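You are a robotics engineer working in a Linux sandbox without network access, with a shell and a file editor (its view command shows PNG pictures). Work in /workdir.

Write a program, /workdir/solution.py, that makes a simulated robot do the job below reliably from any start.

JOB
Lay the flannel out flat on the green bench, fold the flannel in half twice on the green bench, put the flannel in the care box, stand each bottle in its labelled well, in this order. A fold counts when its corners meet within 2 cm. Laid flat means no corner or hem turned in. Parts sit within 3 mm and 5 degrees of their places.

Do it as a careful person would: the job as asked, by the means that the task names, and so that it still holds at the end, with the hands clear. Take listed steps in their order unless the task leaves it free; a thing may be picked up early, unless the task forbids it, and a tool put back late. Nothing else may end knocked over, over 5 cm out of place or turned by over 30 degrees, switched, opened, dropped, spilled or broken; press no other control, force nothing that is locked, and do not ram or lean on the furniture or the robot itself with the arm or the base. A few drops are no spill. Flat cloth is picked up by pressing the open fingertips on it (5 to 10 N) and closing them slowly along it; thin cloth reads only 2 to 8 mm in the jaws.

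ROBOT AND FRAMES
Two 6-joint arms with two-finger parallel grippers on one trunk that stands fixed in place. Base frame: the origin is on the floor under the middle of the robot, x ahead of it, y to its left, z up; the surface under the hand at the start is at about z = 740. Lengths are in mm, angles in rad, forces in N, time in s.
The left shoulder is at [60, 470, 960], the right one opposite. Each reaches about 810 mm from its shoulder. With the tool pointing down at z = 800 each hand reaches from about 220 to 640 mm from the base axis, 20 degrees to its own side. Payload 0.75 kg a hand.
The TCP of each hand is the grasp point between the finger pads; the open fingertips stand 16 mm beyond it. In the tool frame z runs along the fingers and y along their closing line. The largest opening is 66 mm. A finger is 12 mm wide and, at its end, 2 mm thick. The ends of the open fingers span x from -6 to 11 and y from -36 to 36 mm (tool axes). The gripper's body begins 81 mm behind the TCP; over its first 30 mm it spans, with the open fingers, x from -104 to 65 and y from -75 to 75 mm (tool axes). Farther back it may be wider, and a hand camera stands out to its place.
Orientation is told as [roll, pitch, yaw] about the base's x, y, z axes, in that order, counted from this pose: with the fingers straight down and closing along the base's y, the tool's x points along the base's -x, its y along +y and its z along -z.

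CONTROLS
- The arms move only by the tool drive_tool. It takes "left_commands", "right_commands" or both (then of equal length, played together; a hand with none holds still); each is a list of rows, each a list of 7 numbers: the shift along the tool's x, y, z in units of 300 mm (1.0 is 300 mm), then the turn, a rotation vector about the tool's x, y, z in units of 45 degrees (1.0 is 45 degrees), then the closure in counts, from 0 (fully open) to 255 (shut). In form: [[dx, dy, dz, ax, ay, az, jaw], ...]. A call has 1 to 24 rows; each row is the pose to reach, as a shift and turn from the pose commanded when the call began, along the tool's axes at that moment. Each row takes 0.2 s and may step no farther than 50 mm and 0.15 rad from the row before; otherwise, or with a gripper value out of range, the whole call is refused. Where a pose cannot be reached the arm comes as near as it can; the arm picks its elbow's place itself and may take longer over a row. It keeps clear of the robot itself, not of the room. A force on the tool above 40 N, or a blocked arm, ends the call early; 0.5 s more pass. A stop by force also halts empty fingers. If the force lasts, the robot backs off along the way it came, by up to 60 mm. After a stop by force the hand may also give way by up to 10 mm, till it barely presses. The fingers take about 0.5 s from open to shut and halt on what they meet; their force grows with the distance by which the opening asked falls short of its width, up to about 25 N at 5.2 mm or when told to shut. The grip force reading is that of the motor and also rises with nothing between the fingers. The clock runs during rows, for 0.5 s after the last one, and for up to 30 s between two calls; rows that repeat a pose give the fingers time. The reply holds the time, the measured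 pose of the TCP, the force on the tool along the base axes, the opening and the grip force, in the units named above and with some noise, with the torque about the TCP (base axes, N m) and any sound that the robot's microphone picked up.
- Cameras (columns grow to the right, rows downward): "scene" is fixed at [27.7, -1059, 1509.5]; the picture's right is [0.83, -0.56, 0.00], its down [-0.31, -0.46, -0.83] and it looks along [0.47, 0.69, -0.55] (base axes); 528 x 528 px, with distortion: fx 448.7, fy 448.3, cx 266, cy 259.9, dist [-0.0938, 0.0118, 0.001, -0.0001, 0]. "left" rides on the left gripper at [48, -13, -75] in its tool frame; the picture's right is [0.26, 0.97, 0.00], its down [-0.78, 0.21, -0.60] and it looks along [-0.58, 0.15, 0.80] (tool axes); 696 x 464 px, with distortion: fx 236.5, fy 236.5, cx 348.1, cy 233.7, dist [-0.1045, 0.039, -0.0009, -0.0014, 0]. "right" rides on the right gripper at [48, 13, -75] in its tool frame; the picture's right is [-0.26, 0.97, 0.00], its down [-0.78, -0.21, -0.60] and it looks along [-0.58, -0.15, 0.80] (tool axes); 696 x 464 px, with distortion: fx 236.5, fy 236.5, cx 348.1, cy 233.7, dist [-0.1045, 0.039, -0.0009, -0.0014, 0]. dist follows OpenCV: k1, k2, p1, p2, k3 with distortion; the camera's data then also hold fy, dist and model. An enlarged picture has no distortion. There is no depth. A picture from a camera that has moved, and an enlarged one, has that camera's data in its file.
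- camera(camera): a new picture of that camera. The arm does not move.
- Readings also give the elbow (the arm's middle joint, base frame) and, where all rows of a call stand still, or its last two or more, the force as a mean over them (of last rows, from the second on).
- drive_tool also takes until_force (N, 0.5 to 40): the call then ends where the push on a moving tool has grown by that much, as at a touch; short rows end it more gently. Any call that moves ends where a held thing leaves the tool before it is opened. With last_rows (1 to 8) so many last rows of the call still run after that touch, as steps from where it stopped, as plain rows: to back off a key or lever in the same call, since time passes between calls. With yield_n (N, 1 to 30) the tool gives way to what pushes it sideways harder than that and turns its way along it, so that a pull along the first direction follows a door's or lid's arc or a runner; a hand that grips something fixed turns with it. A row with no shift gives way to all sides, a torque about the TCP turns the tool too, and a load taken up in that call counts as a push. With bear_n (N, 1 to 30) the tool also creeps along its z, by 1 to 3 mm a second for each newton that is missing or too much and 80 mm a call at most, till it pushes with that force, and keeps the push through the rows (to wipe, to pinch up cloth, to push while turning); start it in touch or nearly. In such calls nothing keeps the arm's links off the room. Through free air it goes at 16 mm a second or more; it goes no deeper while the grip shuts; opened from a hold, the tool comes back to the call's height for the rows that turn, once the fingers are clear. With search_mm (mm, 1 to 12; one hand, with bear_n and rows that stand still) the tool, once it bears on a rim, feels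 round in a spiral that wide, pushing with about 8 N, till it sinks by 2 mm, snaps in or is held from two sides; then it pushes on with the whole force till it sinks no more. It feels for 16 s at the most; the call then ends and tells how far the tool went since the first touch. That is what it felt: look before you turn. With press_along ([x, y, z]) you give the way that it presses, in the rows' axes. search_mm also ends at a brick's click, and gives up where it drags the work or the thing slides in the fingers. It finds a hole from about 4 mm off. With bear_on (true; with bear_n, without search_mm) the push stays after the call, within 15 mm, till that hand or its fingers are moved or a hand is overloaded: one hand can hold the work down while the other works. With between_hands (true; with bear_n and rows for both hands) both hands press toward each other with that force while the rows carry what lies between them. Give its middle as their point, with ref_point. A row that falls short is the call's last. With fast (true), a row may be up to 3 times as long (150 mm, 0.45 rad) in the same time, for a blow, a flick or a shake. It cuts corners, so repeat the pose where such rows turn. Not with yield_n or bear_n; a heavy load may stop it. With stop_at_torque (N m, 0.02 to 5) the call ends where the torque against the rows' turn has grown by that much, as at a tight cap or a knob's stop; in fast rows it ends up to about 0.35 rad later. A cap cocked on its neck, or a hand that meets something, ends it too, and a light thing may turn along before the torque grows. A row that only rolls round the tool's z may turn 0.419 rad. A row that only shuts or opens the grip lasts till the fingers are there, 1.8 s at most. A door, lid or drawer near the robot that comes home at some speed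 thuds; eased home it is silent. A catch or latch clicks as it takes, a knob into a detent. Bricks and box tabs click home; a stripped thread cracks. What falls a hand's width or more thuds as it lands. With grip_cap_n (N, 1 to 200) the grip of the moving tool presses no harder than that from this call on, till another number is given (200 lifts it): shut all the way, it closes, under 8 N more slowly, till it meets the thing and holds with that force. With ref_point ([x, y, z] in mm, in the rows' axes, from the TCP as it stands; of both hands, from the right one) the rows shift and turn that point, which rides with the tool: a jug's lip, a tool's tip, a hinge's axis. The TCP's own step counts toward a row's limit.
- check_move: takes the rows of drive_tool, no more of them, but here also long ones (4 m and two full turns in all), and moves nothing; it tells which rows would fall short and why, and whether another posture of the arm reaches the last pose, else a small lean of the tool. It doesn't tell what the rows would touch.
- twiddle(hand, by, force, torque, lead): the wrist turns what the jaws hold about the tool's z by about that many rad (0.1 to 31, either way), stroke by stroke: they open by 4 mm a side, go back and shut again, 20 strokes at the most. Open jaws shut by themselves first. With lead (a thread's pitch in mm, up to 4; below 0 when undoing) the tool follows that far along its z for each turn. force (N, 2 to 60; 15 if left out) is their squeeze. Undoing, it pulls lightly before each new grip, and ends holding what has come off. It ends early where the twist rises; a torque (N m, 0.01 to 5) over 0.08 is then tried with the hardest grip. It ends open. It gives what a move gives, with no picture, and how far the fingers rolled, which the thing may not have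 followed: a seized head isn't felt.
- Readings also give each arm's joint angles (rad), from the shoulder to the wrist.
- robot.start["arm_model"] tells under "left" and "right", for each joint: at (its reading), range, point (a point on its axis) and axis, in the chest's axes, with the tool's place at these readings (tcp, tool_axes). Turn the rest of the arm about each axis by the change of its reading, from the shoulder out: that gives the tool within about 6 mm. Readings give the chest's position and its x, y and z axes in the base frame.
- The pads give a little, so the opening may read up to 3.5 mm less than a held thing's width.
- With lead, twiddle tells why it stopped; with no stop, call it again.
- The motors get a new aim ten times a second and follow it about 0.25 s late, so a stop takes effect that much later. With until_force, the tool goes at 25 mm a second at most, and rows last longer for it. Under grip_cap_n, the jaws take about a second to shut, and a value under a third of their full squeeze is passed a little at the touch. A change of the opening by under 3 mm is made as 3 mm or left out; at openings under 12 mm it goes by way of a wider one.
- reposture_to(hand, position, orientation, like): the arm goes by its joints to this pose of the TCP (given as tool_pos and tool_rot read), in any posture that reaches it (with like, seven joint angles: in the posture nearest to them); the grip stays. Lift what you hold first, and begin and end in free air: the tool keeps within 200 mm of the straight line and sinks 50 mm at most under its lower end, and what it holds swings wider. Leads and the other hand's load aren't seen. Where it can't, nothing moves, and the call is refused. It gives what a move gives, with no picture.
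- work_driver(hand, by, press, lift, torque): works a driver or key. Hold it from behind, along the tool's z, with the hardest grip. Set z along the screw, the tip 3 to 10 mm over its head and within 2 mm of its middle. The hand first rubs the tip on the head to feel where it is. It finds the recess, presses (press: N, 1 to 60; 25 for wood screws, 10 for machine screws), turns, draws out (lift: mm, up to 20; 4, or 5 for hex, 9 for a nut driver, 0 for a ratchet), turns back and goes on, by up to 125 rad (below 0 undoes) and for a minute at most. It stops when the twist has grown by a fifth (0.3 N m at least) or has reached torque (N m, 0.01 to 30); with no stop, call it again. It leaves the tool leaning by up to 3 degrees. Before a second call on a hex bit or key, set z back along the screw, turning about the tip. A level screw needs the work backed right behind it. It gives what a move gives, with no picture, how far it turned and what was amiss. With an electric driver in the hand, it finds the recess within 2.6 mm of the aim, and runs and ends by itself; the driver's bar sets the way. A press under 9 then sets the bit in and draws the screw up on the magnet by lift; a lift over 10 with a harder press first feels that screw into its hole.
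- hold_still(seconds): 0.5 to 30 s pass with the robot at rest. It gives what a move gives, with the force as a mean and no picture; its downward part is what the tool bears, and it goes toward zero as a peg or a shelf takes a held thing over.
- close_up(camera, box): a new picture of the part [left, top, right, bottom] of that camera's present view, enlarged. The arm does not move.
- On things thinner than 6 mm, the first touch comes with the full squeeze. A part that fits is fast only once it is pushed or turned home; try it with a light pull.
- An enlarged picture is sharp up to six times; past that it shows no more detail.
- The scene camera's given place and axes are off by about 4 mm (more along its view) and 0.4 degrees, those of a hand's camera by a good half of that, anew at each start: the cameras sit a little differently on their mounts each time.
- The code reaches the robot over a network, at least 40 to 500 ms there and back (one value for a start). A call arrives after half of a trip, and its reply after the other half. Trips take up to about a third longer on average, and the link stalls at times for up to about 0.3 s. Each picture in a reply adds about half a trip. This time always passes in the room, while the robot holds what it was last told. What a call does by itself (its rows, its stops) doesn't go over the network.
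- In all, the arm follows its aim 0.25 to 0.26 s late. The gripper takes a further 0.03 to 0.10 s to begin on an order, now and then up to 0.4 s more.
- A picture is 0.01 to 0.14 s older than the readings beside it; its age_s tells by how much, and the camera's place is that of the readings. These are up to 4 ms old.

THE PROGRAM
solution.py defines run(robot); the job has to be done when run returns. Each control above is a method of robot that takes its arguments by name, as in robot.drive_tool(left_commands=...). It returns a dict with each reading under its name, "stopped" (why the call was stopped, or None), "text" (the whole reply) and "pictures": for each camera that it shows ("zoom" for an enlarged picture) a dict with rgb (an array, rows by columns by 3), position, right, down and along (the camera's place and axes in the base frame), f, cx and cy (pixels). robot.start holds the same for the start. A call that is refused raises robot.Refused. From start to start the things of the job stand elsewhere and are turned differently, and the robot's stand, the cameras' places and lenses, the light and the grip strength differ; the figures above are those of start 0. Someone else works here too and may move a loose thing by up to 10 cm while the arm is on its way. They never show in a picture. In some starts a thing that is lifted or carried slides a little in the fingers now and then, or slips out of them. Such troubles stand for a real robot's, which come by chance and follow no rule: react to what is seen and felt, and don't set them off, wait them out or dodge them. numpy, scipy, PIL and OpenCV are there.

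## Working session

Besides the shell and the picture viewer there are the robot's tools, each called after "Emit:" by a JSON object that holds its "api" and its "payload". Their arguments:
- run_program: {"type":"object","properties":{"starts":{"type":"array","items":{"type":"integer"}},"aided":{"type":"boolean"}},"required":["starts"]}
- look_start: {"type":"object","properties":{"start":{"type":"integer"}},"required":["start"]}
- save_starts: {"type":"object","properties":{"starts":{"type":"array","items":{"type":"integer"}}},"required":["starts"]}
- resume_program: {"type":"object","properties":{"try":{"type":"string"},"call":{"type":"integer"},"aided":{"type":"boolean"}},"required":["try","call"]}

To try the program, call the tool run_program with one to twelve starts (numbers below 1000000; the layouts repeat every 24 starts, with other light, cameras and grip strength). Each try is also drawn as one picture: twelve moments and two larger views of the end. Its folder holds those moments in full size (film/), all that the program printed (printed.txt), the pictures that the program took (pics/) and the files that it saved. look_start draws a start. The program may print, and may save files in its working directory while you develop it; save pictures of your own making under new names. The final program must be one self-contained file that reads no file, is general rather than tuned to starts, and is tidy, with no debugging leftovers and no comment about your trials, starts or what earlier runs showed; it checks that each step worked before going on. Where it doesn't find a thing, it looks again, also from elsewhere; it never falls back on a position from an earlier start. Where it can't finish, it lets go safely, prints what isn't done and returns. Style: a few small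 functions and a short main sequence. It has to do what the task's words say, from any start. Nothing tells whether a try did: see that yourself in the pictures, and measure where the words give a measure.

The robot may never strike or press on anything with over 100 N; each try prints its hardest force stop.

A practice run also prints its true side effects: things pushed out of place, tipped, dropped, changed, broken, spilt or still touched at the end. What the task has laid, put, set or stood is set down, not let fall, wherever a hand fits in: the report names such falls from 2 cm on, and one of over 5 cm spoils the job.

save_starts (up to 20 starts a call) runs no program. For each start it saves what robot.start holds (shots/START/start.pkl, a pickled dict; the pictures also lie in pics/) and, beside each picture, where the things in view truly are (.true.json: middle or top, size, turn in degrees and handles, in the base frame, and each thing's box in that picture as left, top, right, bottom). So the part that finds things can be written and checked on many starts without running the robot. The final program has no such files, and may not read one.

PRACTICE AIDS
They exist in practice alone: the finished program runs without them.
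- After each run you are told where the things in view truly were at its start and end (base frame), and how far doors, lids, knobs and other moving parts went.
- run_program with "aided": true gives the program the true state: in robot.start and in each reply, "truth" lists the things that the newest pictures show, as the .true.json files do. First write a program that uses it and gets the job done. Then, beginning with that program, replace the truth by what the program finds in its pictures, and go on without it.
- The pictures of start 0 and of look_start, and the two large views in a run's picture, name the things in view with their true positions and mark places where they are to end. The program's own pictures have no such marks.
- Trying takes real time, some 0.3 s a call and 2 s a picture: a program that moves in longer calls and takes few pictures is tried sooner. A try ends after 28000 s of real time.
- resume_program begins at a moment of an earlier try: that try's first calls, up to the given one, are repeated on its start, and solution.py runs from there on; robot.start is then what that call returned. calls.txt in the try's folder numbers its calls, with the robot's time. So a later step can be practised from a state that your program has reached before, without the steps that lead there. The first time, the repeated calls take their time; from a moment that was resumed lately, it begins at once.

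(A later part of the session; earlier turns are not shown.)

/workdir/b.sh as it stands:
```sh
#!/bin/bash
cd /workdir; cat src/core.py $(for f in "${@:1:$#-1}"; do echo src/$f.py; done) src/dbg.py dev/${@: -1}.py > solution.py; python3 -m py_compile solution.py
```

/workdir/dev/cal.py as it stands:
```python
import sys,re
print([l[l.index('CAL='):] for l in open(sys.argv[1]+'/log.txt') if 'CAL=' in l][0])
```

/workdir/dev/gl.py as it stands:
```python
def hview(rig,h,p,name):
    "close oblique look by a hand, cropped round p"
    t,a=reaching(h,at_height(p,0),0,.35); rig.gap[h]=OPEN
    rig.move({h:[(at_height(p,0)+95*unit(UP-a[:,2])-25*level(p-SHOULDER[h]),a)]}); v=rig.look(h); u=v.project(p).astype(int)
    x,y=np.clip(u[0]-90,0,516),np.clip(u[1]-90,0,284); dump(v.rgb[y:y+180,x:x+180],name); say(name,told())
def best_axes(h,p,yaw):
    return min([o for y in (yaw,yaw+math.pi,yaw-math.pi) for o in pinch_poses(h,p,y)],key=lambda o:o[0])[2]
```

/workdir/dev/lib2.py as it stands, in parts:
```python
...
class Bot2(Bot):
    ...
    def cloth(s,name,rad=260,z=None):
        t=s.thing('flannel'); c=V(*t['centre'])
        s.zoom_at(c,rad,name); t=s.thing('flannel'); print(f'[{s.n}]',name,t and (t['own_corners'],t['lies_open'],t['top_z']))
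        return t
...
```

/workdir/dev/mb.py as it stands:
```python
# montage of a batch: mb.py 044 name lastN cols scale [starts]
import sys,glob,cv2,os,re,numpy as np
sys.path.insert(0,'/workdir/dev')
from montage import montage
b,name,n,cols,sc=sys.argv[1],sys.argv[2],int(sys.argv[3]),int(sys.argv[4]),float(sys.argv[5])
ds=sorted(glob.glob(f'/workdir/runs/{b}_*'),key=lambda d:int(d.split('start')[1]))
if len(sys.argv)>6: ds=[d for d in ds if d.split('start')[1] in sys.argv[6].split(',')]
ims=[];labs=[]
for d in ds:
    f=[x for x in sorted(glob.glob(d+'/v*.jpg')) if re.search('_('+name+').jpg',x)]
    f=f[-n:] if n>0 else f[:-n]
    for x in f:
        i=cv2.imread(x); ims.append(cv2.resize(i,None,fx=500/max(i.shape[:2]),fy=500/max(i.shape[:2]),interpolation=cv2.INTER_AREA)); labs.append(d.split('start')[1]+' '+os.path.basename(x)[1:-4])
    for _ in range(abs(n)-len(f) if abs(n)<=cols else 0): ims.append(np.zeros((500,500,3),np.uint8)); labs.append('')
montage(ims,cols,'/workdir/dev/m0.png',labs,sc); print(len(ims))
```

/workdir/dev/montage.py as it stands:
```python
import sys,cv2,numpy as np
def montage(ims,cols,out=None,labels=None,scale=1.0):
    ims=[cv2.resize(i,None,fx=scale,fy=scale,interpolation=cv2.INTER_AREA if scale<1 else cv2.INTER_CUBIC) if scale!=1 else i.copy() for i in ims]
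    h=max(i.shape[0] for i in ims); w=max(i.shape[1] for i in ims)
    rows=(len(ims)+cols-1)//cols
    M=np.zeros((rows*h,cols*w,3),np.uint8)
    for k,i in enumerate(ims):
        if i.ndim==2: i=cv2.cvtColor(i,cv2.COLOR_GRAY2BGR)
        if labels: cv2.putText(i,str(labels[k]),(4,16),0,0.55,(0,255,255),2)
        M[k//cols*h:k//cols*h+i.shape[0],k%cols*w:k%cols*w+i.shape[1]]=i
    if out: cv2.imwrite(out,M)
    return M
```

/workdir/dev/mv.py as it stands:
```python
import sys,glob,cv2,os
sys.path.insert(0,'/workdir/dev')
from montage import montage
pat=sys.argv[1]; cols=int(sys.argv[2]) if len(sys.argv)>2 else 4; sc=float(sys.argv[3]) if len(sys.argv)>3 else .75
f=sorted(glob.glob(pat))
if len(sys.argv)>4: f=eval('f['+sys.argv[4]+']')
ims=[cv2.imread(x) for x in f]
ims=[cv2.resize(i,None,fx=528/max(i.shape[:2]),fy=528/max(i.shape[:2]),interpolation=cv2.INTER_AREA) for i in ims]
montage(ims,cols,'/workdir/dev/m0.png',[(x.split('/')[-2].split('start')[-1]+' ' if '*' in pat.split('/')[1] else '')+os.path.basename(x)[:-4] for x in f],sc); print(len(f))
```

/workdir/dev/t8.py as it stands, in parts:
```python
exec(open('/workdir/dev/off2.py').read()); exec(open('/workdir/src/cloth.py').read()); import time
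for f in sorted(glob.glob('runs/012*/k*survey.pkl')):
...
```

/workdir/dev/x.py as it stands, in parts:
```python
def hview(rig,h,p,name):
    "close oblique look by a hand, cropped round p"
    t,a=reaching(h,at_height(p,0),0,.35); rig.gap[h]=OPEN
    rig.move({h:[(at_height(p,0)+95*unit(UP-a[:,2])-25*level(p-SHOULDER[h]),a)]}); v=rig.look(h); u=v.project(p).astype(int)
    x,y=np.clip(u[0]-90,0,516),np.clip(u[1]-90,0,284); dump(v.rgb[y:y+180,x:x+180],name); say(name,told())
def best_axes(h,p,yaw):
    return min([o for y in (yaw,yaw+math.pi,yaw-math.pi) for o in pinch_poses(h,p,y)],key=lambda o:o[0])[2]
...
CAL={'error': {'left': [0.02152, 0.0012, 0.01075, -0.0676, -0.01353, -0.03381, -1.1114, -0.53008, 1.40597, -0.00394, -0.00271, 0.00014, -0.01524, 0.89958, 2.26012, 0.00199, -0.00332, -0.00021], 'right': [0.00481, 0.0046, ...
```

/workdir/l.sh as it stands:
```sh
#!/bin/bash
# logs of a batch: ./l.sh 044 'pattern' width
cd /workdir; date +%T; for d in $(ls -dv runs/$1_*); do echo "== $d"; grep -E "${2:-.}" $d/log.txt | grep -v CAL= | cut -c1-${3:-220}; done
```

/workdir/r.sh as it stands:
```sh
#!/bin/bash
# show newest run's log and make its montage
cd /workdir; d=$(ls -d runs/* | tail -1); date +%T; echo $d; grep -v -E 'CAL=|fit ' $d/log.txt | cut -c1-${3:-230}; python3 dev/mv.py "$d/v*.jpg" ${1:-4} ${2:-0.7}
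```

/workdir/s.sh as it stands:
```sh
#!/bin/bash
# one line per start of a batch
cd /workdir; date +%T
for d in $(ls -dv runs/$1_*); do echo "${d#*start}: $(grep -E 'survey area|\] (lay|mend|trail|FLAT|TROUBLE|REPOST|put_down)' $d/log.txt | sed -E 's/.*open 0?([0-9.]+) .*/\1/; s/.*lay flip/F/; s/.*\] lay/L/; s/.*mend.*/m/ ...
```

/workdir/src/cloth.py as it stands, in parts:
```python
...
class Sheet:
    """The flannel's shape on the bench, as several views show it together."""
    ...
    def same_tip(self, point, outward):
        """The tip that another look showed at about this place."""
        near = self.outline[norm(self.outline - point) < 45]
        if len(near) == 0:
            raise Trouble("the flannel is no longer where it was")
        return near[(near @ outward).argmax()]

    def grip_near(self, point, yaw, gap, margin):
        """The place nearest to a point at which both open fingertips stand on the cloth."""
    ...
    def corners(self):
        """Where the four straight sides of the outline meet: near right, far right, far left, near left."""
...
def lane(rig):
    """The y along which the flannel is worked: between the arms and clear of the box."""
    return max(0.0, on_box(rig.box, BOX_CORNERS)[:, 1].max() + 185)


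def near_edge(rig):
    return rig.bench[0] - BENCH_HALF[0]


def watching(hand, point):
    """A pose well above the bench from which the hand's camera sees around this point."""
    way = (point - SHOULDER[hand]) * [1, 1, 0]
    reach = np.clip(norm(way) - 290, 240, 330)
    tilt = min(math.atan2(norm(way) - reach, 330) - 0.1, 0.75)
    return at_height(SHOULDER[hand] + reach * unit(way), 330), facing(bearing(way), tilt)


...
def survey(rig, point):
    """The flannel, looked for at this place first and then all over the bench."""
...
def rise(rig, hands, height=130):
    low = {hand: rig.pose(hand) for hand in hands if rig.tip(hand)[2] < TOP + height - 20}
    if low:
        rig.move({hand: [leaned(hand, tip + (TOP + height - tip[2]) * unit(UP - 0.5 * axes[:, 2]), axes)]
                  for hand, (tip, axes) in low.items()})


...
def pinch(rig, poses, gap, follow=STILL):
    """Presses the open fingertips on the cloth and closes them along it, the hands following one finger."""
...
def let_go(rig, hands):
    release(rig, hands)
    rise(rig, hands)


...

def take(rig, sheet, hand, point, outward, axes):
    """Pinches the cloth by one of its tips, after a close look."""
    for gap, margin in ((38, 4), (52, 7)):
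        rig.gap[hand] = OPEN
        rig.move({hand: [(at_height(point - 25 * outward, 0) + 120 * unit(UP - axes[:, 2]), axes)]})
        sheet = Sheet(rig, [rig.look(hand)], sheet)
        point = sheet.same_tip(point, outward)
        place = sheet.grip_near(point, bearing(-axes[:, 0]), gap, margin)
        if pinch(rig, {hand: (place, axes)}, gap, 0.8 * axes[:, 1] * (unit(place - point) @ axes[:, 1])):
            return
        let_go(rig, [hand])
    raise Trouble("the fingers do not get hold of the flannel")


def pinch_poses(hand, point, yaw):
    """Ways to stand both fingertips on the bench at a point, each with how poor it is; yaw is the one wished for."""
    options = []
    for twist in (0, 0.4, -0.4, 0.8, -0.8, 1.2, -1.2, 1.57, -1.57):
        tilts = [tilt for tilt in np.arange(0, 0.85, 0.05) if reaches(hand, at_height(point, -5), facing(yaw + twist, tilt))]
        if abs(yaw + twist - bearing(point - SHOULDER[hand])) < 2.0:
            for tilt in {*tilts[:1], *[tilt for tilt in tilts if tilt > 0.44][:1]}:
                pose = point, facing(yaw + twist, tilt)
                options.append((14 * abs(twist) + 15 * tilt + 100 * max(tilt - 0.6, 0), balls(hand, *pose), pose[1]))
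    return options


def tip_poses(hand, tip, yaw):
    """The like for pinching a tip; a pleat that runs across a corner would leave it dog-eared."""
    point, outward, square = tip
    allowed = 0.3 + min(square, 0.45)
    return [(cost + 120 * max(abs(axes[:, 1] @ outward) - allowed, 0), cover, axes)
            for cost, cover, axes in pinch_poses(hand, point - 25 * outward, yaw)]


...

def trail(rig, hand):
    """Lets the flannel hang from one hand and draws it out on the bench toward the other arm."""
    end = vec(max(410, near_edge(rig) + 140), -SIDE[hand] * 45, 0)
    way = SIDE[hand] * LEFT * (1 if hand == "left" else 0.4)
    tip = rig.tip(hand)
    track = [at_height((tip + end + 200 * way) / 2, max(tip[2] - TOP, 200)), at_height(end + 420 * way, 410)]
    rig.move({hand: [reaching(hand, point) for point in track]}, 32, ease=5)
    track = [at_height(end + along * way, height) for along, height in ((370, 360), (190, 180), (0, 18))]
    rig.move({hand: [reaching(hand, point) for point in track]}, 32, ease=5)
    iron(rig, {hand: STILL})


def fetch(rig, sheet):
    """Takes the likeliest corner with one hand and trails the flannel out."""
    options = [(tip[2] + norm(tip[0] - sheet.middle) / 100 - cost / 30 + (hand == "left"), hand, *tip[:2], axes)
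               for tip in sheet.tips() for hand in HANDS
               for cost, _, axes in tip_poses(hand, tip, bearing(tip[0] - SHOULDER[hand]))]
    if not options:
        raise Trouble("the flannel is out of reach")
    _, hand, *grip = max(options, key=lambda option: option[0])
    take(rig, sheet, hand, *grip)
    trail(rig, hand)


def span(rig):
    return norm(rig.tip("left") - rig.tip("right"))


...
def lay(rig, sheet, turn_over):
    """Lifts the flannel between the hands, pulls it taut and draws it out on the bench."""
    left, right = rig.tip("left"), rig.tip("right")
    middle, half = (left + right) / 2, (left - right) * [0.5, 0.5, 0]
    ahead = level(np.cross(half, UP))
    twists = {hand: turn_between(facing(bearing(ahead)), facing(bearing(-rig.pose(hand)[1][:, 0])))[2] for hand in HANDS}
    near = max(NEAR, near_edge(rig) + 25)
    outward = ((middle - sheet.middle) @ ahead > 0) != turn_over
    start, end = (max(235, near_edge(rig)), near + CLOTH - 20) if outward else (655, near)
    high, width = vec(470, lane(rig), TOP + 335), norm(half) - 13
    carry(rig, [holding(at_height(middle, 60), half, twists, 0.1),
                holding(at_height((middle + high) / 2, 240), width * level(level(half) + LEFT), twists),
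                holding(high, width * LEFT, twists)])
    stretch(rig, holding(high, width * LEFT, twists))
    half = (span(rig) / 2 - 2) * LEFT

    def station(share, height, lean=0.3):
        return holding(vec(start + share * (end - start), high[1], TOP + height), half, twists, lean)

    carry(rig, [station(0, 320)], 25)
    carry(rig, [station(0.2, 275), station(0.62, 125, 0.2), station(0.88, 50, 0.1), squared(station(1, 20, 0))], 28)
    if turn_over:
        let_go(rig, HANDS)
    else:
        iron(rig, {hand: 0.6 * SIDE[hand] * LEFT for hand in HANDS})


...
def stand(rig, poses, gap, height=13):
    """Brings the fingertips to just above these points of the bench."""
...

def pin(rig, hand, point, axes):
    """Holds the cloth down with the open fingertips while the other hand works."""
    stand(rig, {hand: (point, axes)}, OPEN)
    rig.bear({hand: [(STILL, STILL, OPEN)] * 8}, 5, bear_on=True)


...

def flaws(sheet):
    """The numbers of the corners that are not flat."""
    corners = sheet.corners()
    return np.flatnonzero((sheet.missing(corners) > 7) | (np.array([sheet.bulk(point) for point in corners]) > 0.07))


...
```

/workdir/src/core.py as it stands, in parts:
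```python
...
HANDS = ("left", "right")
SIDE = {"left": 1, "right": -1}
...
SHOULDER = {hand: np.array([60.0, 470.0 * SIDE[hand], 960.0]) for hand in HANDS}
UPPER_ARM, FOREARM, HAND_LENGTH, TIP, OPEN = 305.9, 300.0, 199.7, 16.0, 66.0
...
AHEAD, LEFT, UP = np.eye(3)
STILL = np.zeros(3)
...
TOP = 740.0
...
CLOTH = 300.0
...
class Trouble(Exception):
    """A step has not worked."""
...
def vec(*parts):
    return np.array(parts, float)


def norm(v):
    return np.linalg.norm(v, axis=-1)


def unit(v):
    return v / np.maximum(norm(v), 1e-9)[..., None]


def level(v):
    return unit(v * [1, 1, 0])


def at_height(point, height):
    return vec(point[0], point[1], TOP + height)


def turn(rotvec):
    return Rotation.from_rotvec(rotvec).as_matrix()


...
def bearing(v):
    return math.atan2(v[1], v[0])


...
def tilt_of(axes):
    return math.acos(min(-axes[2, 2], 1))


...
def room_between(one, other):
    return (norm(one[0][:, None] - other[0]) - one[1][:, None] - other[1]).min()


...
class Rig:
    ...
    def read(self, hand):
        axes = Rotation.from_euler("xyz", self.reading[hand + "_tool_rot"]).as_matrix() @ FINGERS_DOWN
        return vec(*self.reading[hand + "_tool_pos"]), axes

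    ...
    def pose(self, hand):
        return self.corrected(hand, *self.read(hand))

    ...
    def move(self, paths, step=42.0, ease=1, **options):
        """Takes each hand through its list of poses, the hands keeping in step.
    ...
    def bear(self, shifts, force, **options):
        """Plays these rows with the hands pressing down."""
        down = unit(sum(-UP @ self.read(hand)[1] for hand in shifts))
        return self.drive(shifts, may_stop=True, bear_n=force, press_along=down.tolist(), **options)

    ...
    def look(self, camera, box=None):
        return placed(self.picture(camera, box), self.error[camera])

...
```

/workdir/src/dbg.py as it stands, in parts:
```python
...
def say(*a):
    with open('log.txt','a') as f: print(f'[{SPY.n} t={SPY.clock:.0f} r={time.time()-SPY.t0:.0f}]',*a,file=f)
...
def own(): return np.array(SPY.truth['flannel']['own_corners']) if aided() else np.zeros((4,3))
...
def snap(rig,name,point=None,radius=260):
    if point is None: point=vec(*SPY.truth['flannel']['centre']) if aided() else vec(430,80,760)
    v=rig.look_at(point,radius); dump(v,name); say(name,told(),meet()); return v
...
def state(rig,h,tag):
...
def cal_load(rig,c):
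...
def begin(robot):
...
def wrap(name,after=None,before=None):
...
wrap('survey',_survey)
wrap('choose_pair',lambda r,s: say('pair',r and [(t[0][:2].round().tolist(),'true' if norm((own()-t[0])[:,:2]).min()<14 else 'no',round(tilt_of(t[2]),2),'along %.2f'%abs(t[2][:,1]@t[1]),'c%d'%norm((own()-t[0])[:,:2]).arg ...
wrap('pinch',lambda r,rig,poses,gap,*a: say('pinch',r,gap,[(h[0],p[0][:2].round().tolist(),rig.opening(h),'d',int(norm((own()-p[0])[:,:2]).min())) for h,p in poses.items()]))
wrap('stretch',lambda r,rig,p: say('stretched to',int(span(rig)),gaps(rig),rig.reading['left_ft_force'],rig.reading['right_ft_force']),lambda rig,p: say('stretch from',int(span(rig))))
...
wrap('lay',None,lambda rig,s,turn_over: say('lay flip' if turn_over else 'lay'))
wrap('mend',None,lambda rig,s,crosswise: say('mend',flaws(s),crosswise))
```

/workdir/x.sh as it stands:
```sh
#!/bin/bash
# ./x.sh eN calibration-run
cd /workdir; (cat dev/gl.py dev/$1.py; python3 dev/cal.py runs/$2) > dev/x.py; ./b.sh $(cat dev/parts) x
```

```bash
cd /workdir && ./s.sh 054; python3 dev/mb.py 054 survey -8 8 0.35 0,2,4,5,6,8; cp dev/m0.png dev/m1.png; python3 dev/mb.py 054 survey -8 8 0.35 9,10,11,13,19,21; ./l.sh 054 'pair|TROUBLE' 170
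```

```text
16:35:28
0: .17 t .53 L .58 L .98 FLAT 
2: .24 L .48 L .78 L .81 ! p .84 ! p .83 ! p .84 ! p ! 
4: .24 t .48 L .7 L .8 L .96 L .98 ! 
5: .28 t .35 L .47 L .66 L .73 L .96 L 1.0 ! 
6: .23 t .37 L .67 L .87 L .95 L .96 ! 
8: .24 t .34 L .7 L .74 L .87 L .86 L .92 L ! 
9: .25 t .43 L .48 L .92 L .98 ! 
10: .24 t .5 L .59 L .89 L .89 L .86 L .79 L ! 
11: .22 t .45 L .49 L .84 L .86 L .92 L .91 ! 
13: .23 t .58 L .68 L .94 L .98 ! 
19: .22 t .27 L .78 L .53 L .49 L .48 L .5 L ! 
21: .23 t .38 L .6 L .94 L .93 ! 
48
48
16:35:29
== runs/054_start0
[59 t=70 r=66] pair None
[73 t=104 r=167] pair [([438.0, 273.0], 'true', 0.0, 'along 0.61', 'c1'), ([465.0, -70.0], 'no', 0.2, 'along 0.22', 'c3')]
[104 t=165 r=324] pair [([570.0, 179.0], 'true', 0.25, 'along 0.62', 'c1'), ([355.0, 9.0], 'true', 0.2, 'along 0.02', 'c0')]
== runs/054_start2
[59 t=80 r=65] pair [([360.0, 233.0], 'true', 0.0, 'along 0.74', 'c3'), ([418.0, 24.0], 'no', 0.45, 'along 0.20', 'c1')]
[90 t=142 r=223] pair [([529.0, 195.0], 'true', 0.05, 'along 0.43', 'c3'), ([387.0, -63.0], 'true', 0.0, 'along 0.72', 'c0')]
[125 t=220 r=411] pair [([309.0, 135.0], 'no', 0.0, 'along 0.34', 'c3'), ([295.0, -175.0], 'true', 0.0, 'along 0.50', 'c0')]
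[150 t=276 r=537] pair [([222.0, 131.0], 'true', 0.0, 'along 0.57', 'c3'), ([306.0, -160.0], 'true', 0.0, 'along 0.75', 'c0')]
[167 t=305 r=566] TROUBLE the fingers do not get hold of the flannel
[172 t=310 r=572] pair [([213.0, 132.0], 'true', 0.0, 'along 0.52', 'c3'), ([288.0, -147.0], 'true', 0.0, 'along 0.72', 'c0')]
[186 t=332 r=589] TROUBLE the fingers do not get hold of the flannel
[191 t=337 r=596] pair [([213.0, 135.0], 'true', 0.0, 'along 0.63', 'c3'), ([283.0, -142.0], 'true', 0.0, 'along 0.71', 'c0')]
[209 t=365 r=621] TROUBLE the fingers do not get hold of the flannel
[214 t=371 r=627] pair [([213.0, 144.0], 'true', 0.0, 'along 0.61', 'c3'), ([280.0, -139.0], 'true', 0.0, 'along 0.72', 'c0')]
[230 t=394 r=646] TROUBLE the fingers do not get hold of the flannel
[231 t=397 r=648] TROUBLE the flannel does not lie flat
== runs/054_start4
[59 t=77 r=64] pair None
[77 t=112 r=125] pair [([530.0, 188.0], 'true', 0.0, 'along 0.78', 'c0'), ([452.0, -43.0], 'true', 0.45, 'along 0.41', 'c3')]
[102 t=169 r=289] pair [([319.0, 107.0], 'true', 0.0, 'along 0.71', 'c1'), ([344.0, -111.0], 'no', 0.45, 'along 0.39', 'c2')]
[128 t=226 r=420] pair [([574.0, 123.0], 'true', 0.35, 'along 0.65', 'c0'), ([556.0, -163.0], 'true', 0.2, 'along 0.81', 'c3')]
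[160 t=283 r=530] pair [([589.0, 149.0], 'true', 0.35, 'along 0.65', 'c0'), ([586.0, -156.0], 'true', 0.35, 'along 0.79', 'c3')]
[187 t=336 r=619] TROUBLE the flannel does not lie flat
== runs/054_start5
[63 t=78 r=72] pair None
[78 t=116 r=189] pair [([448.0, 218.0], 'true', 0.0, 'along 0.66', 'c3'), ([427.0, -61.0], 'no', 0.15, 'along 0.69', 'c1')]
[108 t=172 r=338] pair [([565.0, 137.0], 'true', 0.45, 'along 0.42', 'c3'), ([367.0, -34.0], 'true', 0.0, 'along 0.64', 'c0')]
[134 t=230 r=469] pair [([295.0, 143.0], 'no', 0.0, 'along 0.29', 'c3'), ([293.0, -151.0], 'true', 0.0, 'along 0.45', 'c0')]
[159 t=285 r=606] pair [([256.0, 143.0], 'no', 0.0, 'along 0.77', 'c3'), ([296.0, -132.0], 'true', 0.0, 'along 0.70', 'c0')]
[184 t=335 r=698] pair [([281.0, 146.0], 'true', 0.0, 'along 0.45', 'c3'), ([292.0, -153.0], 'true', 0.0, 'along 0.70', 'c0')]
[214 t=395 r=793] TROUBLE the flannel does not lie flat
== runs/054_start6
[59 t=80 r=70] pair None
[77 t=120 r=154] pair [([479.0, 294.0], 'true', 0.0, 'along 0.40', 'c3'), ([366.0, 12.0], 'no', 0.35, 'along 0.19', 'c1')]
[105 t=177 r=303] pair [([284.0, 145.0], 'no', 0.0, 'along 0.87', 'c3'), ([530.0, 6.0], 'true', 0.55, 'along 0.50', 'c0')]
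[130 t=230 r=434] pair [([344.0, 184.0], 'true', 0.0, 'along 0.77', 'c2'), ([326.0, -125.0], 'true', 0.0, 'along 0.75', 'c1')]
[154 t=281 r=529] pair [([290.0, 136.0], 'true', 0.0, 'along 0.55', 'c2'), ([299.0, -147.0], 'true', 0.0, 'along 0.72', 'c1')]
[189 t=348 r=634] TROUBLE the flannel does not lie flat
== runs/054_start8
[63 t=82 r=71] pair None
[77 t=116 r=138] pair [([372.0, 164.0], 'true', 0.0, 'along 0.54', 'c0'), ([378.0, -63.0], 'no', 0.45, 'along 0.52', 'c3')]
[106 t=175 r=324] pair [([291.0, 171.0], 'no', 0.0, 'along 0.70', 'c0'), ([287.0, -136.0], 'no', 0.0, 'along 0.30', 'c3')]
[132 t=233 r=466] pair [([561.0, 84.0], 'true', 0.35, 'along 0.70', 'c1'), ([428.0, -187.0], 'true', 0.0, 'along 0.74', 'c2')]
[162 t=294 r=580] pair [([342.0, 165.0], 'no', 0.0, 'along 0.75', 'c0'), ([329.0, -141.0], 'no', 0.0, 'along 0.63', 'c3')]
[192 t=361 r=703] pair [([534.0, 165.0], 'true', 0.1, 'along 0.51', 'c1'), ([560.0, -138.0], 'true', 0.2, 'along 0.61', 'c2')]
[231 t=439 r=804] pair [([606.0, 147.0], 'true', 0.4, 'along 0.67', 'c1'), ([566.0, -159.0], 'true', 0.3, 'along 0.75', 'c2')]
[256 t=495 r=883] TROUBLE the flannel does not lie flat
== runs/054_start9
[63 t=71 r=70] pair None
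[77 t=104 r=148] pair [([499.0, 265.0], 'true', 0.0, 'along 0.76', 'c3'), ([475.0, -40.0], 'no', 0.55, 'along 0.72', 'c1')]
[109 t=158 r=295] pair [([617.0, 214.0], 'true', 0.55, 'along 0.56', 'c3'), ([416.0, 10.0], 'true', 0.35, 'along 0.47', 'c2')]
[139 t=211 r=407] pair [([308.0, 175.0], 'true', 0.0, 'along 0.73', 'c3'), ([302.0, -82.0], 'true', 0.0, 'along 0.61', 'c2')]
[165 t=260 r=515] TROUBLE the flannel does not lie flat
== runs/054_start10
[59 t=74 r=64] pair None
[77 t=108 r=129] pair [([403.0, 291.0], 'true', 0.0, 'along 0.79', 'c1'), ([480.0, -44.0], 'no', 0.35, 'along 0.53', 'c3')]
[108 t=166 r=314] pair [([508.0, 4.0], 'true', 0.4, 'along 0.63', 'c0'), ([331.0, -189.0], 'no', 0.0, 'along 0.54', 'c3')]
[134 t=221 r=450] pair [([352.0, 142.0], 'true', 0.0, 'along 0.71', 'c1'), ([376.0, -170.0], 'true', 0.0, 'along 0.74', 'c2')]
[168 t=286 r=584] pair [([325.0, 127.0], 'true', 0.0, 'along 0.68', 'c1'), ([328.0, -180.0], 'true', 0.0, 'along 0.64', 'c2')]
[193 t=337 r=665] pair [([586.0, 145.0], 'no', 0.4, 'along 0.70', 'c0'), ([589.0, -161.0], 'true', 0.3, 'along 0.51', 'c3')]
[225 t=396 r=753] pair [([382.0, 151.0], 'true', 0.0, 'along 0.71', 'c1'), ([366.0, -152.0], 'true', 0.0, 'along 0.69', 'c2')]
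[246 t=444 r=823] TROUBLE the flannel does not lie flat
== runs/054_start11
[63 t=73 r=69] pair None
[77 t=105 r=143] pair [([430.0, 314.0], 'true', 0.0, 'along 0.56', 'c0'), ([416.0, -76.0], 'no', 0.0, 'along 0.00', 'c2')]
[104 t=155 r=302] pair [([482.0, -24.0], 'true', 0.4, 'along 0.75', 'c1'), ([260.0, -195.0], 'no', 0.0, 'along 0.26', 'c2')]
[128 t=210 r=419] pair [([583.0, 173.0], 'true', 0.3, 'along 0.80', 'c1'), ([599.0, -115.0], 'true', 0.7, 'along 0.75', 'c2')]
[154 t=261 r=521] pair [([586.0, 156.0], 'true', 0.35, 'along 0.75', 'c1'), ([593.0, -144.0], 'true', 0.4, 'along 0.63', 'c2')]
[180 t=311 r=608] pair [([298.0, 147.0], 'true', 0.0, 'along 0.69', 'c0'), ([331.0, -160.0], 'true', 0.0, 'along 0.70', 'c3')]
[203 t=359 r=683] TROUBLE the flannel does not lie flat
== runs/054_start13
[63 t=72 r=62] pair None
[81 t=107 r=128] pair [([524.0, 234.0], 'no', 0.0, 'along 0.13', 'c2'), ([445.0, -57.0], 'true', 0.2, 'along 0.71', 'c1')]
[107 t=160 r=299] pair [([469.0, 211.0], 'no', 0.0, 'along 0.16', 'c3'), ([338.0, -71.0], 'true', 0.0, 'along 0.74', 'c0')]
[130 t=208 r=411] pair [([263.0, 130.0], 'true', 0.0, 'along 0.58', 'c3'), ([287.0, -171.0], 'true', 0.0, 'along 0.75', 'c0')]
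[154 t=258 r=503] TROUBLE the flannel does not lie flat
== runs/054_start19
[63 t=83 r=68] pair None
[77 t=117 r=143] pair [([474.0, 136.0], 'true', 0.0, 'along 0.64', 'c3'), ([307.0, -2.0], 'no', 0.45, 'along 0.54', 'c1')]
[109 t=179 r=307] pair [([270.0, 50.0], 'no', 0.0, 'along 0.16', 'c2'), ([514.0, -119.0], 'no', 0.2, 'along 0.30', 'c1')]
[143 t=250 r=489] pair [([295.0, 127.0], 'no', 0.0, 'along 0.38', 'c2'), ([291.0, -194.0], 'no', 0.0, 'along 0.63', 'c0')]
[170 t=304 r=612] pair [([301.0, 118.0], 'no', 0.0, 'along 0.20', 'c2'), ([307.0, -191.0], 'no', 0.0, 'along 0.38', 'c0')]
[194 t=357 r=718] pair [([304.0, 148.0], 'no', 0.0, 'along 0.25', 'c2'), ([285.0, -133.0], 'no', 0.0, 'along 0.33', 'c0')]
[216 t=418 r=831] pair [([294.0, 146.0], 'no', 0.0, 'along 0.38', 'c2'), ([444.0, -92.0], 'true', 0.0, 'along 0.56', 'c1')]
[247 t=487 r=955] TROUBLE the flannel does not lie flat
== runs/054_start21
[59 t=76 r=68] pair None
[77 t=113 r=165] pair [([464.0, 286.0], 'true', 0.0, 'along 0.80', 'c3'), ([425.0, -68.0], 'true', 0.05, 'along 0.30', 'c1')]
[110 t=174 r=309] pair [([550.0, 232.0], 'true', 0.0, 'along 0.55', 'c3'), ([362.0, 10.0], 'true', 0.25, 'along 0.03', 'c2')]
[133 t=224 r=421] pair [([578.0, 147.0], 'true', 0.35, 'along 0.71', 'c0'), ([575.0, -146.0], 'true', 0.35, 'along 0.82', 'c1')]
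[165 t=283 r=527] TROUBLE the flannel does not lie flat
```

View /workdir/dev/m1.png

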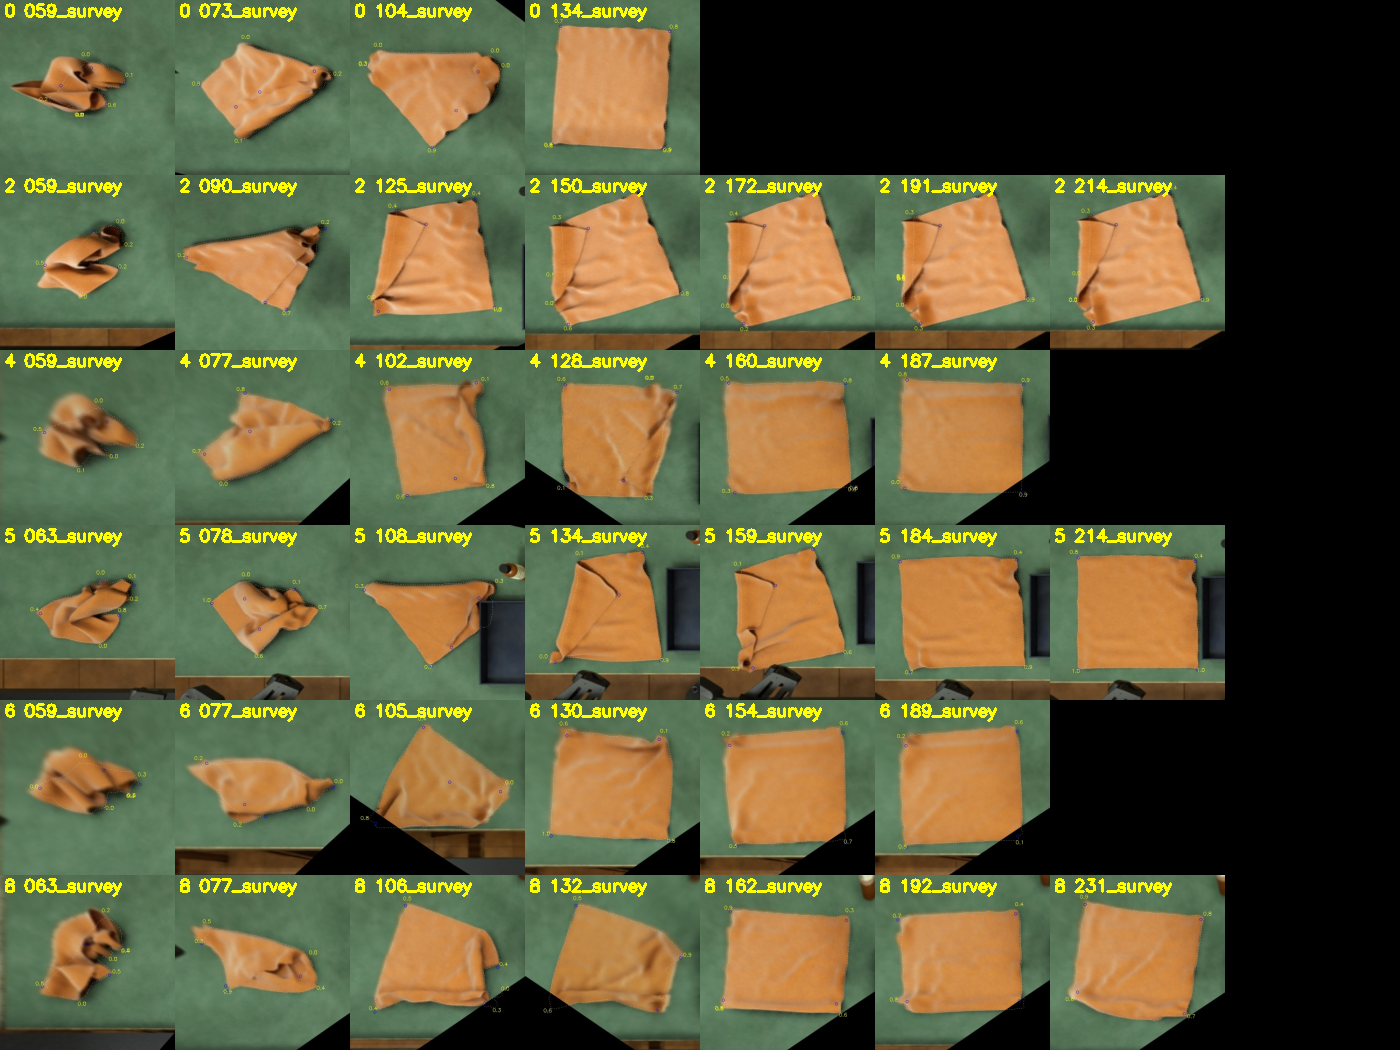

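View /workdir/dev/m0.png

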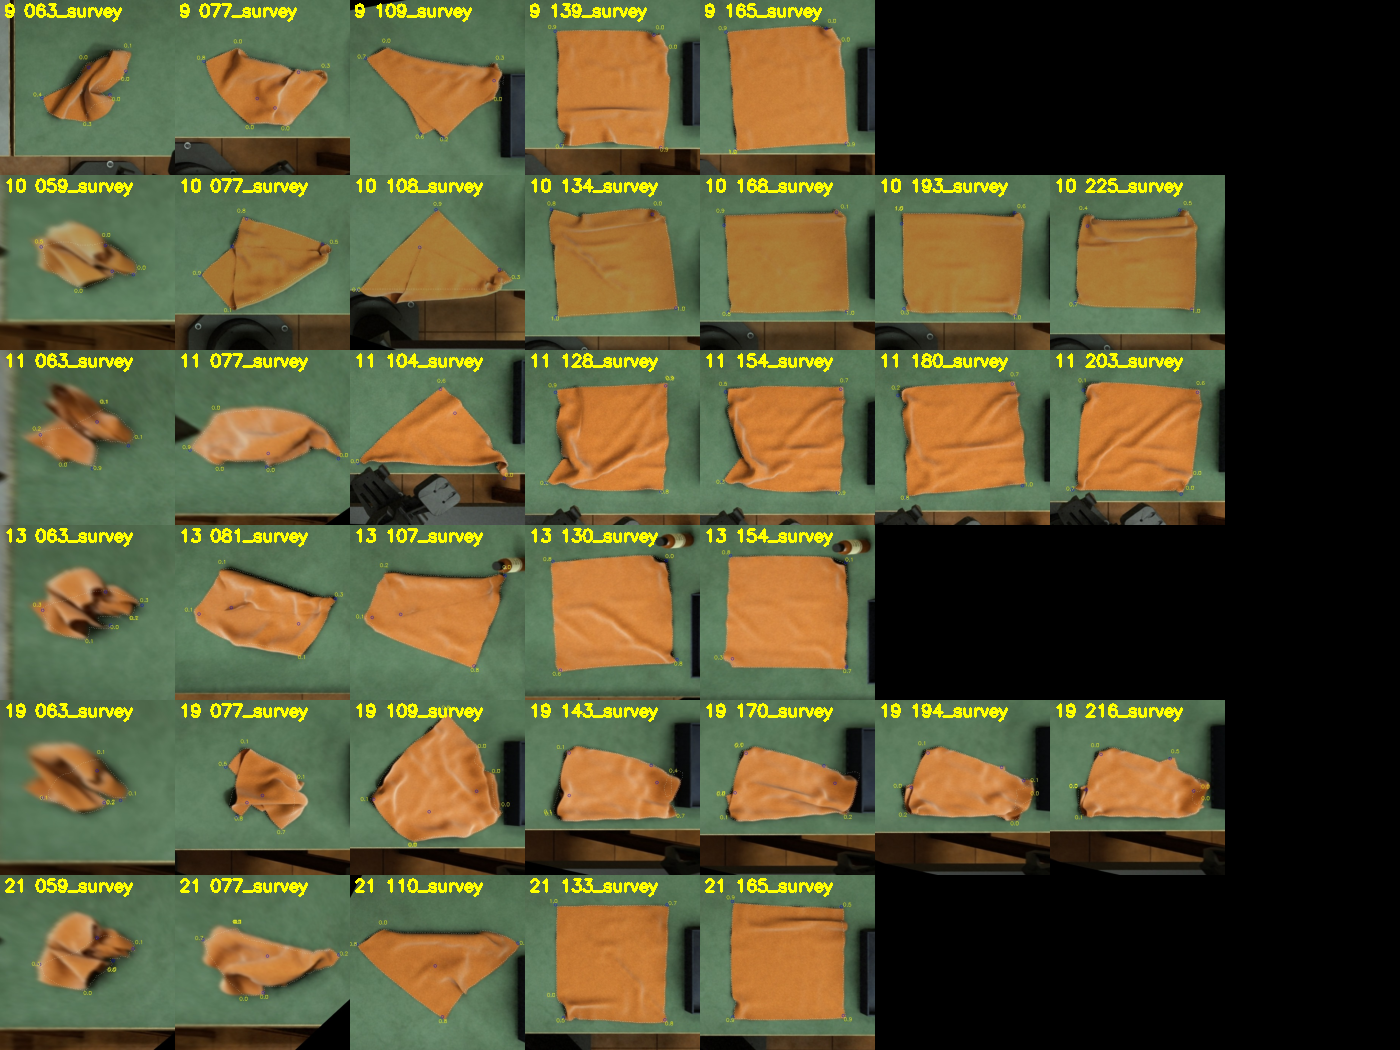

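```bash
cd /workdir && cat dev/parts; cat > dev/g10.py <<'E'
def sweep(rig, hand, corner, way, depth, roll, force=4):
    start=corner-depth*way
    axes=best_axes(hand,start+30*way,bearing(way)+math.pi/2)
    axes=turn(roll*np.cross(way,UP))@axes
    stand(rig,{hand:(start,axes)},0.0); state(rig,hand,'stood')
    gaps=[0.0]*9+[*np.linspace(4,66,13)]+[66.]*2
    rig.bear({hand:[(unit(way+roll*UP)*g/2,STILL,g) for g in gaps]},force); state(rig,hand,'swept')
    t,a=rig.pose(hand); say('roll now',round(float(a[2,1]*np.sign(a[:,1]@way)),3))
    snap(rig,'during',corner,90)
    rise(rig,[hand])
def run(robot):
    rig=begin(robot); cal_load(rig,CAL)
    sheet=survey(rig,vec(490,0,TOP)); c=sheet.corners()
    for k in flaws(sheet):
        hand='left' if c[k][1]>sheet.middle[1] else 'right'
        hview(rig,hand,c[k],'before')
        sweep(rig,hand,c[k],unit(c[k]-sheet.middle),66,0.05)
        hview(rig,hand,c[k],'after')
        rig.move({hand:[watching(hand,sheet.middle)]})
    survey(rig,sheet.middle)
E
./x.sh g10 047_start10
```

```text
cloth
```

Emit:
{"api": "resume_program", "payload": {"try": "047_start10", "call": 225, "aided": true}}

```text
start 10: the program ran to its end; ended at 430 s after 34 calls; force stops 0; side effects: none; picture: runs/055_start10/film.png
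truly, at the start (base frame, mm): flannel middle [456.0, 218.0, 766.0], its own corners [[498.0, 197.0, 741.0], [421.0, 123.0, 741.0], [430.0, 179.0, 741.0], [494.0, 366.0, 756.0]], 24% lying open; green bench top [598.0, -80.0, 740.0], turned -90.0 degrees; care box top [468.0, -344.0, 744.0], turned -90.0 degrees; polish bottle middle [757.0, -342.0, 791.0], turned -23.0 degrees; oil bottle middle [651.0, -315.0, 785.0], turned 169.0 degrees; saddle middle [508.0, -880.0, 747.0], turned -95.0 degrees; height wheel middle [463.0, -945.0, 744.0], turned -90.0 degrees; saddle middle [558.0, -880.0, 747.0], turned -91.0 degrees
truly, at the end (base frame, mm): flannel middle [510.0, 6.0, 741.0], its own corners [[375.0, 170.0, 741.0], [660.0, 145.0, 763.0], [649.0, -150.0, 747.0], [364.0, -140.0, 757.0]], 98% lying open; green bench top [598.0, -80.0, 740.0], turned -90.0 degrees; care box top [467.0, -344.0, 744.0], turned -90.0 degrees; polish bottle middle [757.0, -342.0, 791.0], turned -23.0 degrees; oil bottle middle [651.0, -315.0, 785.0], turned 169.0 degrees; care box middle [468.0, -370.0, 756.0], turned -90.0 degrees
```

```bash
cd /workdir && ./r.sh 4 0.7
```

```text
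16:38:41
runs/055_start10
[5 t=386 r=4] survey area 90216 sides [291. 308. 291. 313.] miss [21.  1. 26.  2.] bulk [0.04, 0.02, 0.27, 0.0] [[362, 167, 741], [631, 139, 771], [649, -145, 747], [379, -133, 755]] open 0.98 top 771.0
[7 t=389 r=6] before [[362, 167, 741], [631, 139, 771], [649, -145, 747], [379, -133, 755]] open 0.98 top 771.0
[10 t=395 r=9] stood right tip [ 401.8 -105.   753.2] tilt 3 gap 0.0 F [2.2, 3.4, 0.7]
[11 t=401 r=17] swept right tip [ 384.3 -124.3  743.7] tilt 1 gap 66.0 F [8.2, 8.3, 7.3]
[11 t=401 r=17] roll now 0.025
[12 t=401 r=18] during [[363, 166, 741], [631, 139, 771], [649, -145, 747], [368, -137, 755]] open 0.97 top 771.0 [271, 281, 286, 303, 382, 423]
[15 t=406 r=25] after [[363, 166, 741], [631, 139, 771], [649, -145, 747], [365, -142, 756]] open 0.98 top 771.0
[18 t=411 r=30] before [[363, 166, 741], [631, 139, 771], [649, -145, 747], [365, -142, 756]] open 0.98 top 771.0
[24 t=417 r=34] stood left tip [605.8 111.7 758.5] tilt 38 gap 0.0 F [-3.2, 2.7, -2.3]
[25 t=423 r=40] swept left tip [631.4 124.2 748.2] tilt 40 gap 66.0 F [-10.6, 6.4, 8.3]
[25 t=423 r=40] roll now 0.034
[26 t=423 r=41] during [[375, 170, 741], [664, 138, 761], [649, -150, 747], [364, -140, 757]] open 0.97 top 761.0 [285, 289, 291, 311, 409, 421]
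[29 t=425 r=44] after [[375, 170, 741], [660, 145, 763], [649, -150, 747], [364, -140, 757]] open 0.98 top 763.0
[34 t=429 r=49] survey area 89948 sides [292. 302. 291. 312.] miss [17.  2. 11.  3.] bulk [0.04, 0.02, 0.16, 0.0] [[375, 170, 741], [660, 145, 763], [649, -150, 747], [364, -140, 757]] open 0.98 top 763.0
8
```

View /workdir/dev/m0.png

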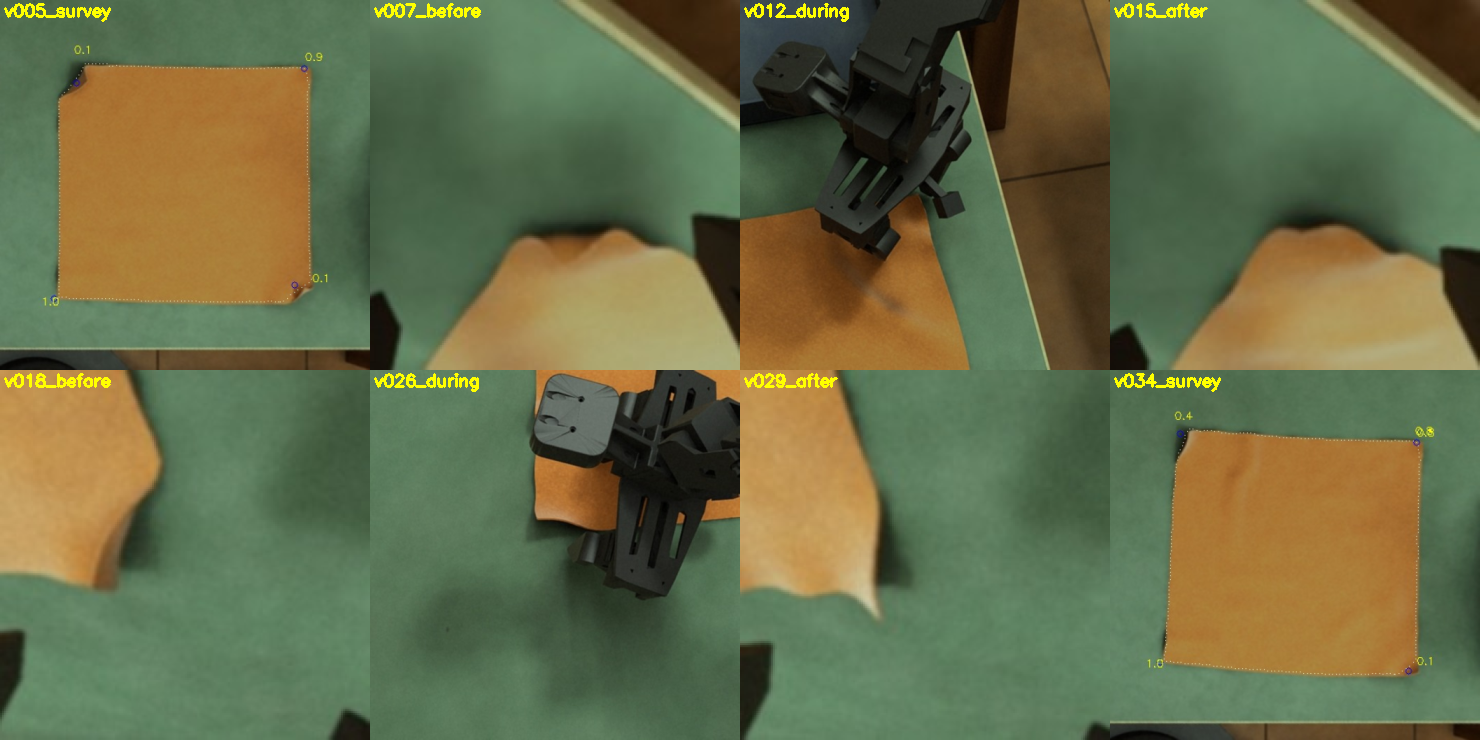

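```bash
cd /workdir && python3 - <<'E'
s=open('/workdir/src/cloth.py').read()
i=s.index('def take('); j=s.index('def pinch_poses')
s=s[:i]+'''def take(rig, sheet, hand, point, outward, inset, axes):
    """Pinches the cloth by one of its tips, or this far off it, after a close look."""
    for gap, margin in ((38, 4), (52, 7)):
        rig.gap[hand] = OPEN
        rig.move({hand: [(at_height(point + inset - 25 * outward, 0) + 120 * unit(UP - axes[:, 2]), axes)]})
        sheet = Sheet(rig, [rig.look(hand)], sheet)
        point = sheet.same_tip(point, outward)
        place = sheet.grip_near(point + inset, bearing(-axes[:, 0]), gap, margin)
        if pinch(rig, {hand: (place, axes)}, gap, 0.8 * axes[:, 1] * (unit(place - point) @ axes[:, 1])):
            return
        let_go(rig, [hand])
    raise Trouble("the fingers do not get hold of the flannel")


'''+s[j:]
i=s.index('def tip_poses('); j=s.index('def trail(')
s=s[:i]+'''def grips(sheet, hand, tip, yaw, deep=False):
    """Ways to take a tip, each with how poor it is. A crease would dog-ear a hidden corner, so only a corner that
    lies open is pinched at its end, and not across."""
    point, outward, square = tip
    inset = STILL
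    if deep or square < 0.45:
        inset = 65 * level(sheet.inside[norm(sheet.inside - point) < 90].mean(0) - point)
    return [(cost + (0 if inset.any() else 120 * max(abs(axes[:, 1] @ outward) - 0.75, 0)), cover,
             (point, outward, inset, axes))
            for cost, cover, axes in pinch_poses(hand, point + (inset if inset.any() else -25 * outward), yaw)]


def best_grips(lefts, rights):
    """The least poor of these ways for both hands, and how poor it is."""
    best = np.inf, None
    for a in sorted(lefts, key=lambda way: way[0]):
        for b in rights:
            if a[0] + b[0] < best[0] and (room := room_between(a[1], b[1])) > 20:
                best = min(best, (a[0] + b[0] + 2 * max(45 - room, 0), {"left": a[2], "right": b[2]}),
                           key=lambda option: option[0])
    return best


def choose_pair(sheet):
    """Two tips, most likely neighbouring corners, with the way to take each."""
    best, tips = (-2.0, None), sheet.tips()
    for left in tips:
        for right in tips:
            apart, yaw = norm(left[0] - right[0]), bearing(np.cross(left[0] - right[0], UP))
            if 200 < apart < (350 if sheet.area > 55000 else 450) and abs(yaw) < 1.9:
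                cost, pair = best_grips(grips(sheet, "left", left, yaw), grips(sheet, "right", right, yaw))
                score = 1.5 * (left[2] + right[2]) - abs(apart - CLOTH) / 90 - (cost + 10 * abs(yaw)) / 70
                best = max(best, (score, pair), key=lambda option: option[0])
    return best[1]


def hem_pair(sheet, far, inset):
    """The ways to take the near or the far hem, this far from its corners."""
    corners = sheet.corners()[[2, 1] if far else [3, 0]]
    along, ways = unit(corners[0] - corners[1]), []
    for hand, corner in zip(HANDS, corners):
        outward, shift = unit(corner - sheet.middle), -SIDE[hand] * inset * along
        tip = sheet.same_tip(corner, outward)
        ways.append([(cost, cover, (tip, outward, shift + corner - tip if inset else STILL, axes))
                     for cost, cover, axes in pinch_poses(hand, corner + shift - 25 * outward, bearing(np.cross(along, UP)))])
    return best_grips(*ways)[1]


'''+s[j:]
i=s.index('    options = [(tip[2]'); j=s.index('def span(')
s=s[:i]+'''    options = [(tip[2] + norm(tip[0] - sheet.middle) / 100 - cost / 30 + (hand == "left"), hand, grip)
               for tip in sheet.tips() for hand in HANDS
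               for cost, _, grip in grips(sheet, hand, tip, bearing(tip[0] - SHOULDER[hand]), deep=True)]
    if not options:
        raise Trouble("the flannel is out of reach")
    _, hand, grip = max(options, key=lambda option: option[0])
    take(rig, sheet, hand, *grip)
    trail(rig, hand)


'''+s[j:]
s=s.replace('''    start, end = (max(235, near_edge(rig)), near + CLOTH - 20) if outward else (655, near)''','''    start, end = (230, 605) if outward else (near + 375, near)''')
i=s.index('def pin('); j=s.index('def flaws')
s=s[:i]+'''def sweep(rig, corner, way):
    """Pins the cloth with one fingertip while the other, held a little higher, strokes a corner outward."""
    options = [(cost + 100 * abs(axes[:, 0] @ way), hand, axes) for hand in HANDS for side in (-1, 1)
               for cost, _, axes in pinch_poses(hand, corner - 30 * way, bearing(side * np.cross(UP, way)))]
    if options:
        _, hand, axes = min(options, key=lambda option: option[0])
        heel = 8 * math.sin(tilt_of(axes)) * level(axes[:, 2])
        stand(rig, {hand: (corner - 64 * way + heel, turn(0.05 * np.cross(way, UP)) @ axes)}, 0.0)
        gaps = [0.0] * 9 + [*np.linspace(4, OPEN, 13)] + [OPEN] * 2
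        rig.bear({hand: [(way * gap / 2, STILL, gap) for gap in gaps]}, 4)
        rise(rig, [hand])
        rig.move({hand: [watching(hand, corner)]})


'''+s[j:]
open('/workdir/src/cloth.py','w').write(s)
d=open('/workdir/src/dbg.py').read()
i=d.index("wrap('choose_pair'"); j=d.index("wrap('pinch'")
d=d[:i]+"""_pair=lambda r,s,*a,**k: say('pair',r and [(t[0][:2].round().tolist(),'true' if norm((own()-t[0])[:,:2]).min()<14 else 'no','deep' if t[2].any() else 'end',round(tilt_of(t[3]),2),'c%d'%norm((own()-t[0])[:,:2]).argmin()) for t in r.values()])
wrap('choose_pair',_pair); wrap('hem_pair',_pair)
"""+d[j:]
d=d.replace("wrap('mend',None,lambda rig,s,crosswise: say('mend',flaws(s),crosswise))","wrap('sweep',None,lambda rig,c,w: say('mend',c))")
open('/workdir/src/dbg.py','w').write(d)
E
cat > dev/g11.py <<'E'
def run(robot):
    rig=begin(robot); cal_load(rig,CAL); mid=vec(450,lane(rig),TOP)
    sheet=survey(rig,mid)
    pair=hem_pair(sheet,False,65)
    for h in HANDS: take(rig,sheet,h,*pair[h])
    lay(rig,sheet,turn_over=True)
    sheet=survey(rig,mid); c=sheet.corners()
    for k in flaws(sheet):
        if k in (0,3): sweep(rig,c[k],unit(unit(c[k]-c[k-1])+unit(c[k]-c[k-3])))
    sheet=survey(rig,mid)
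    pair=hem_pair(sheet,False,0)
    for h in HANDS: take(rig,sheet,h,*pair[h])
    lay(rig,sheet,turn_over=False)
    sheet=survey(rig,mid)
E
./x.sh g11 047_start4
```

```text
(no output)
```

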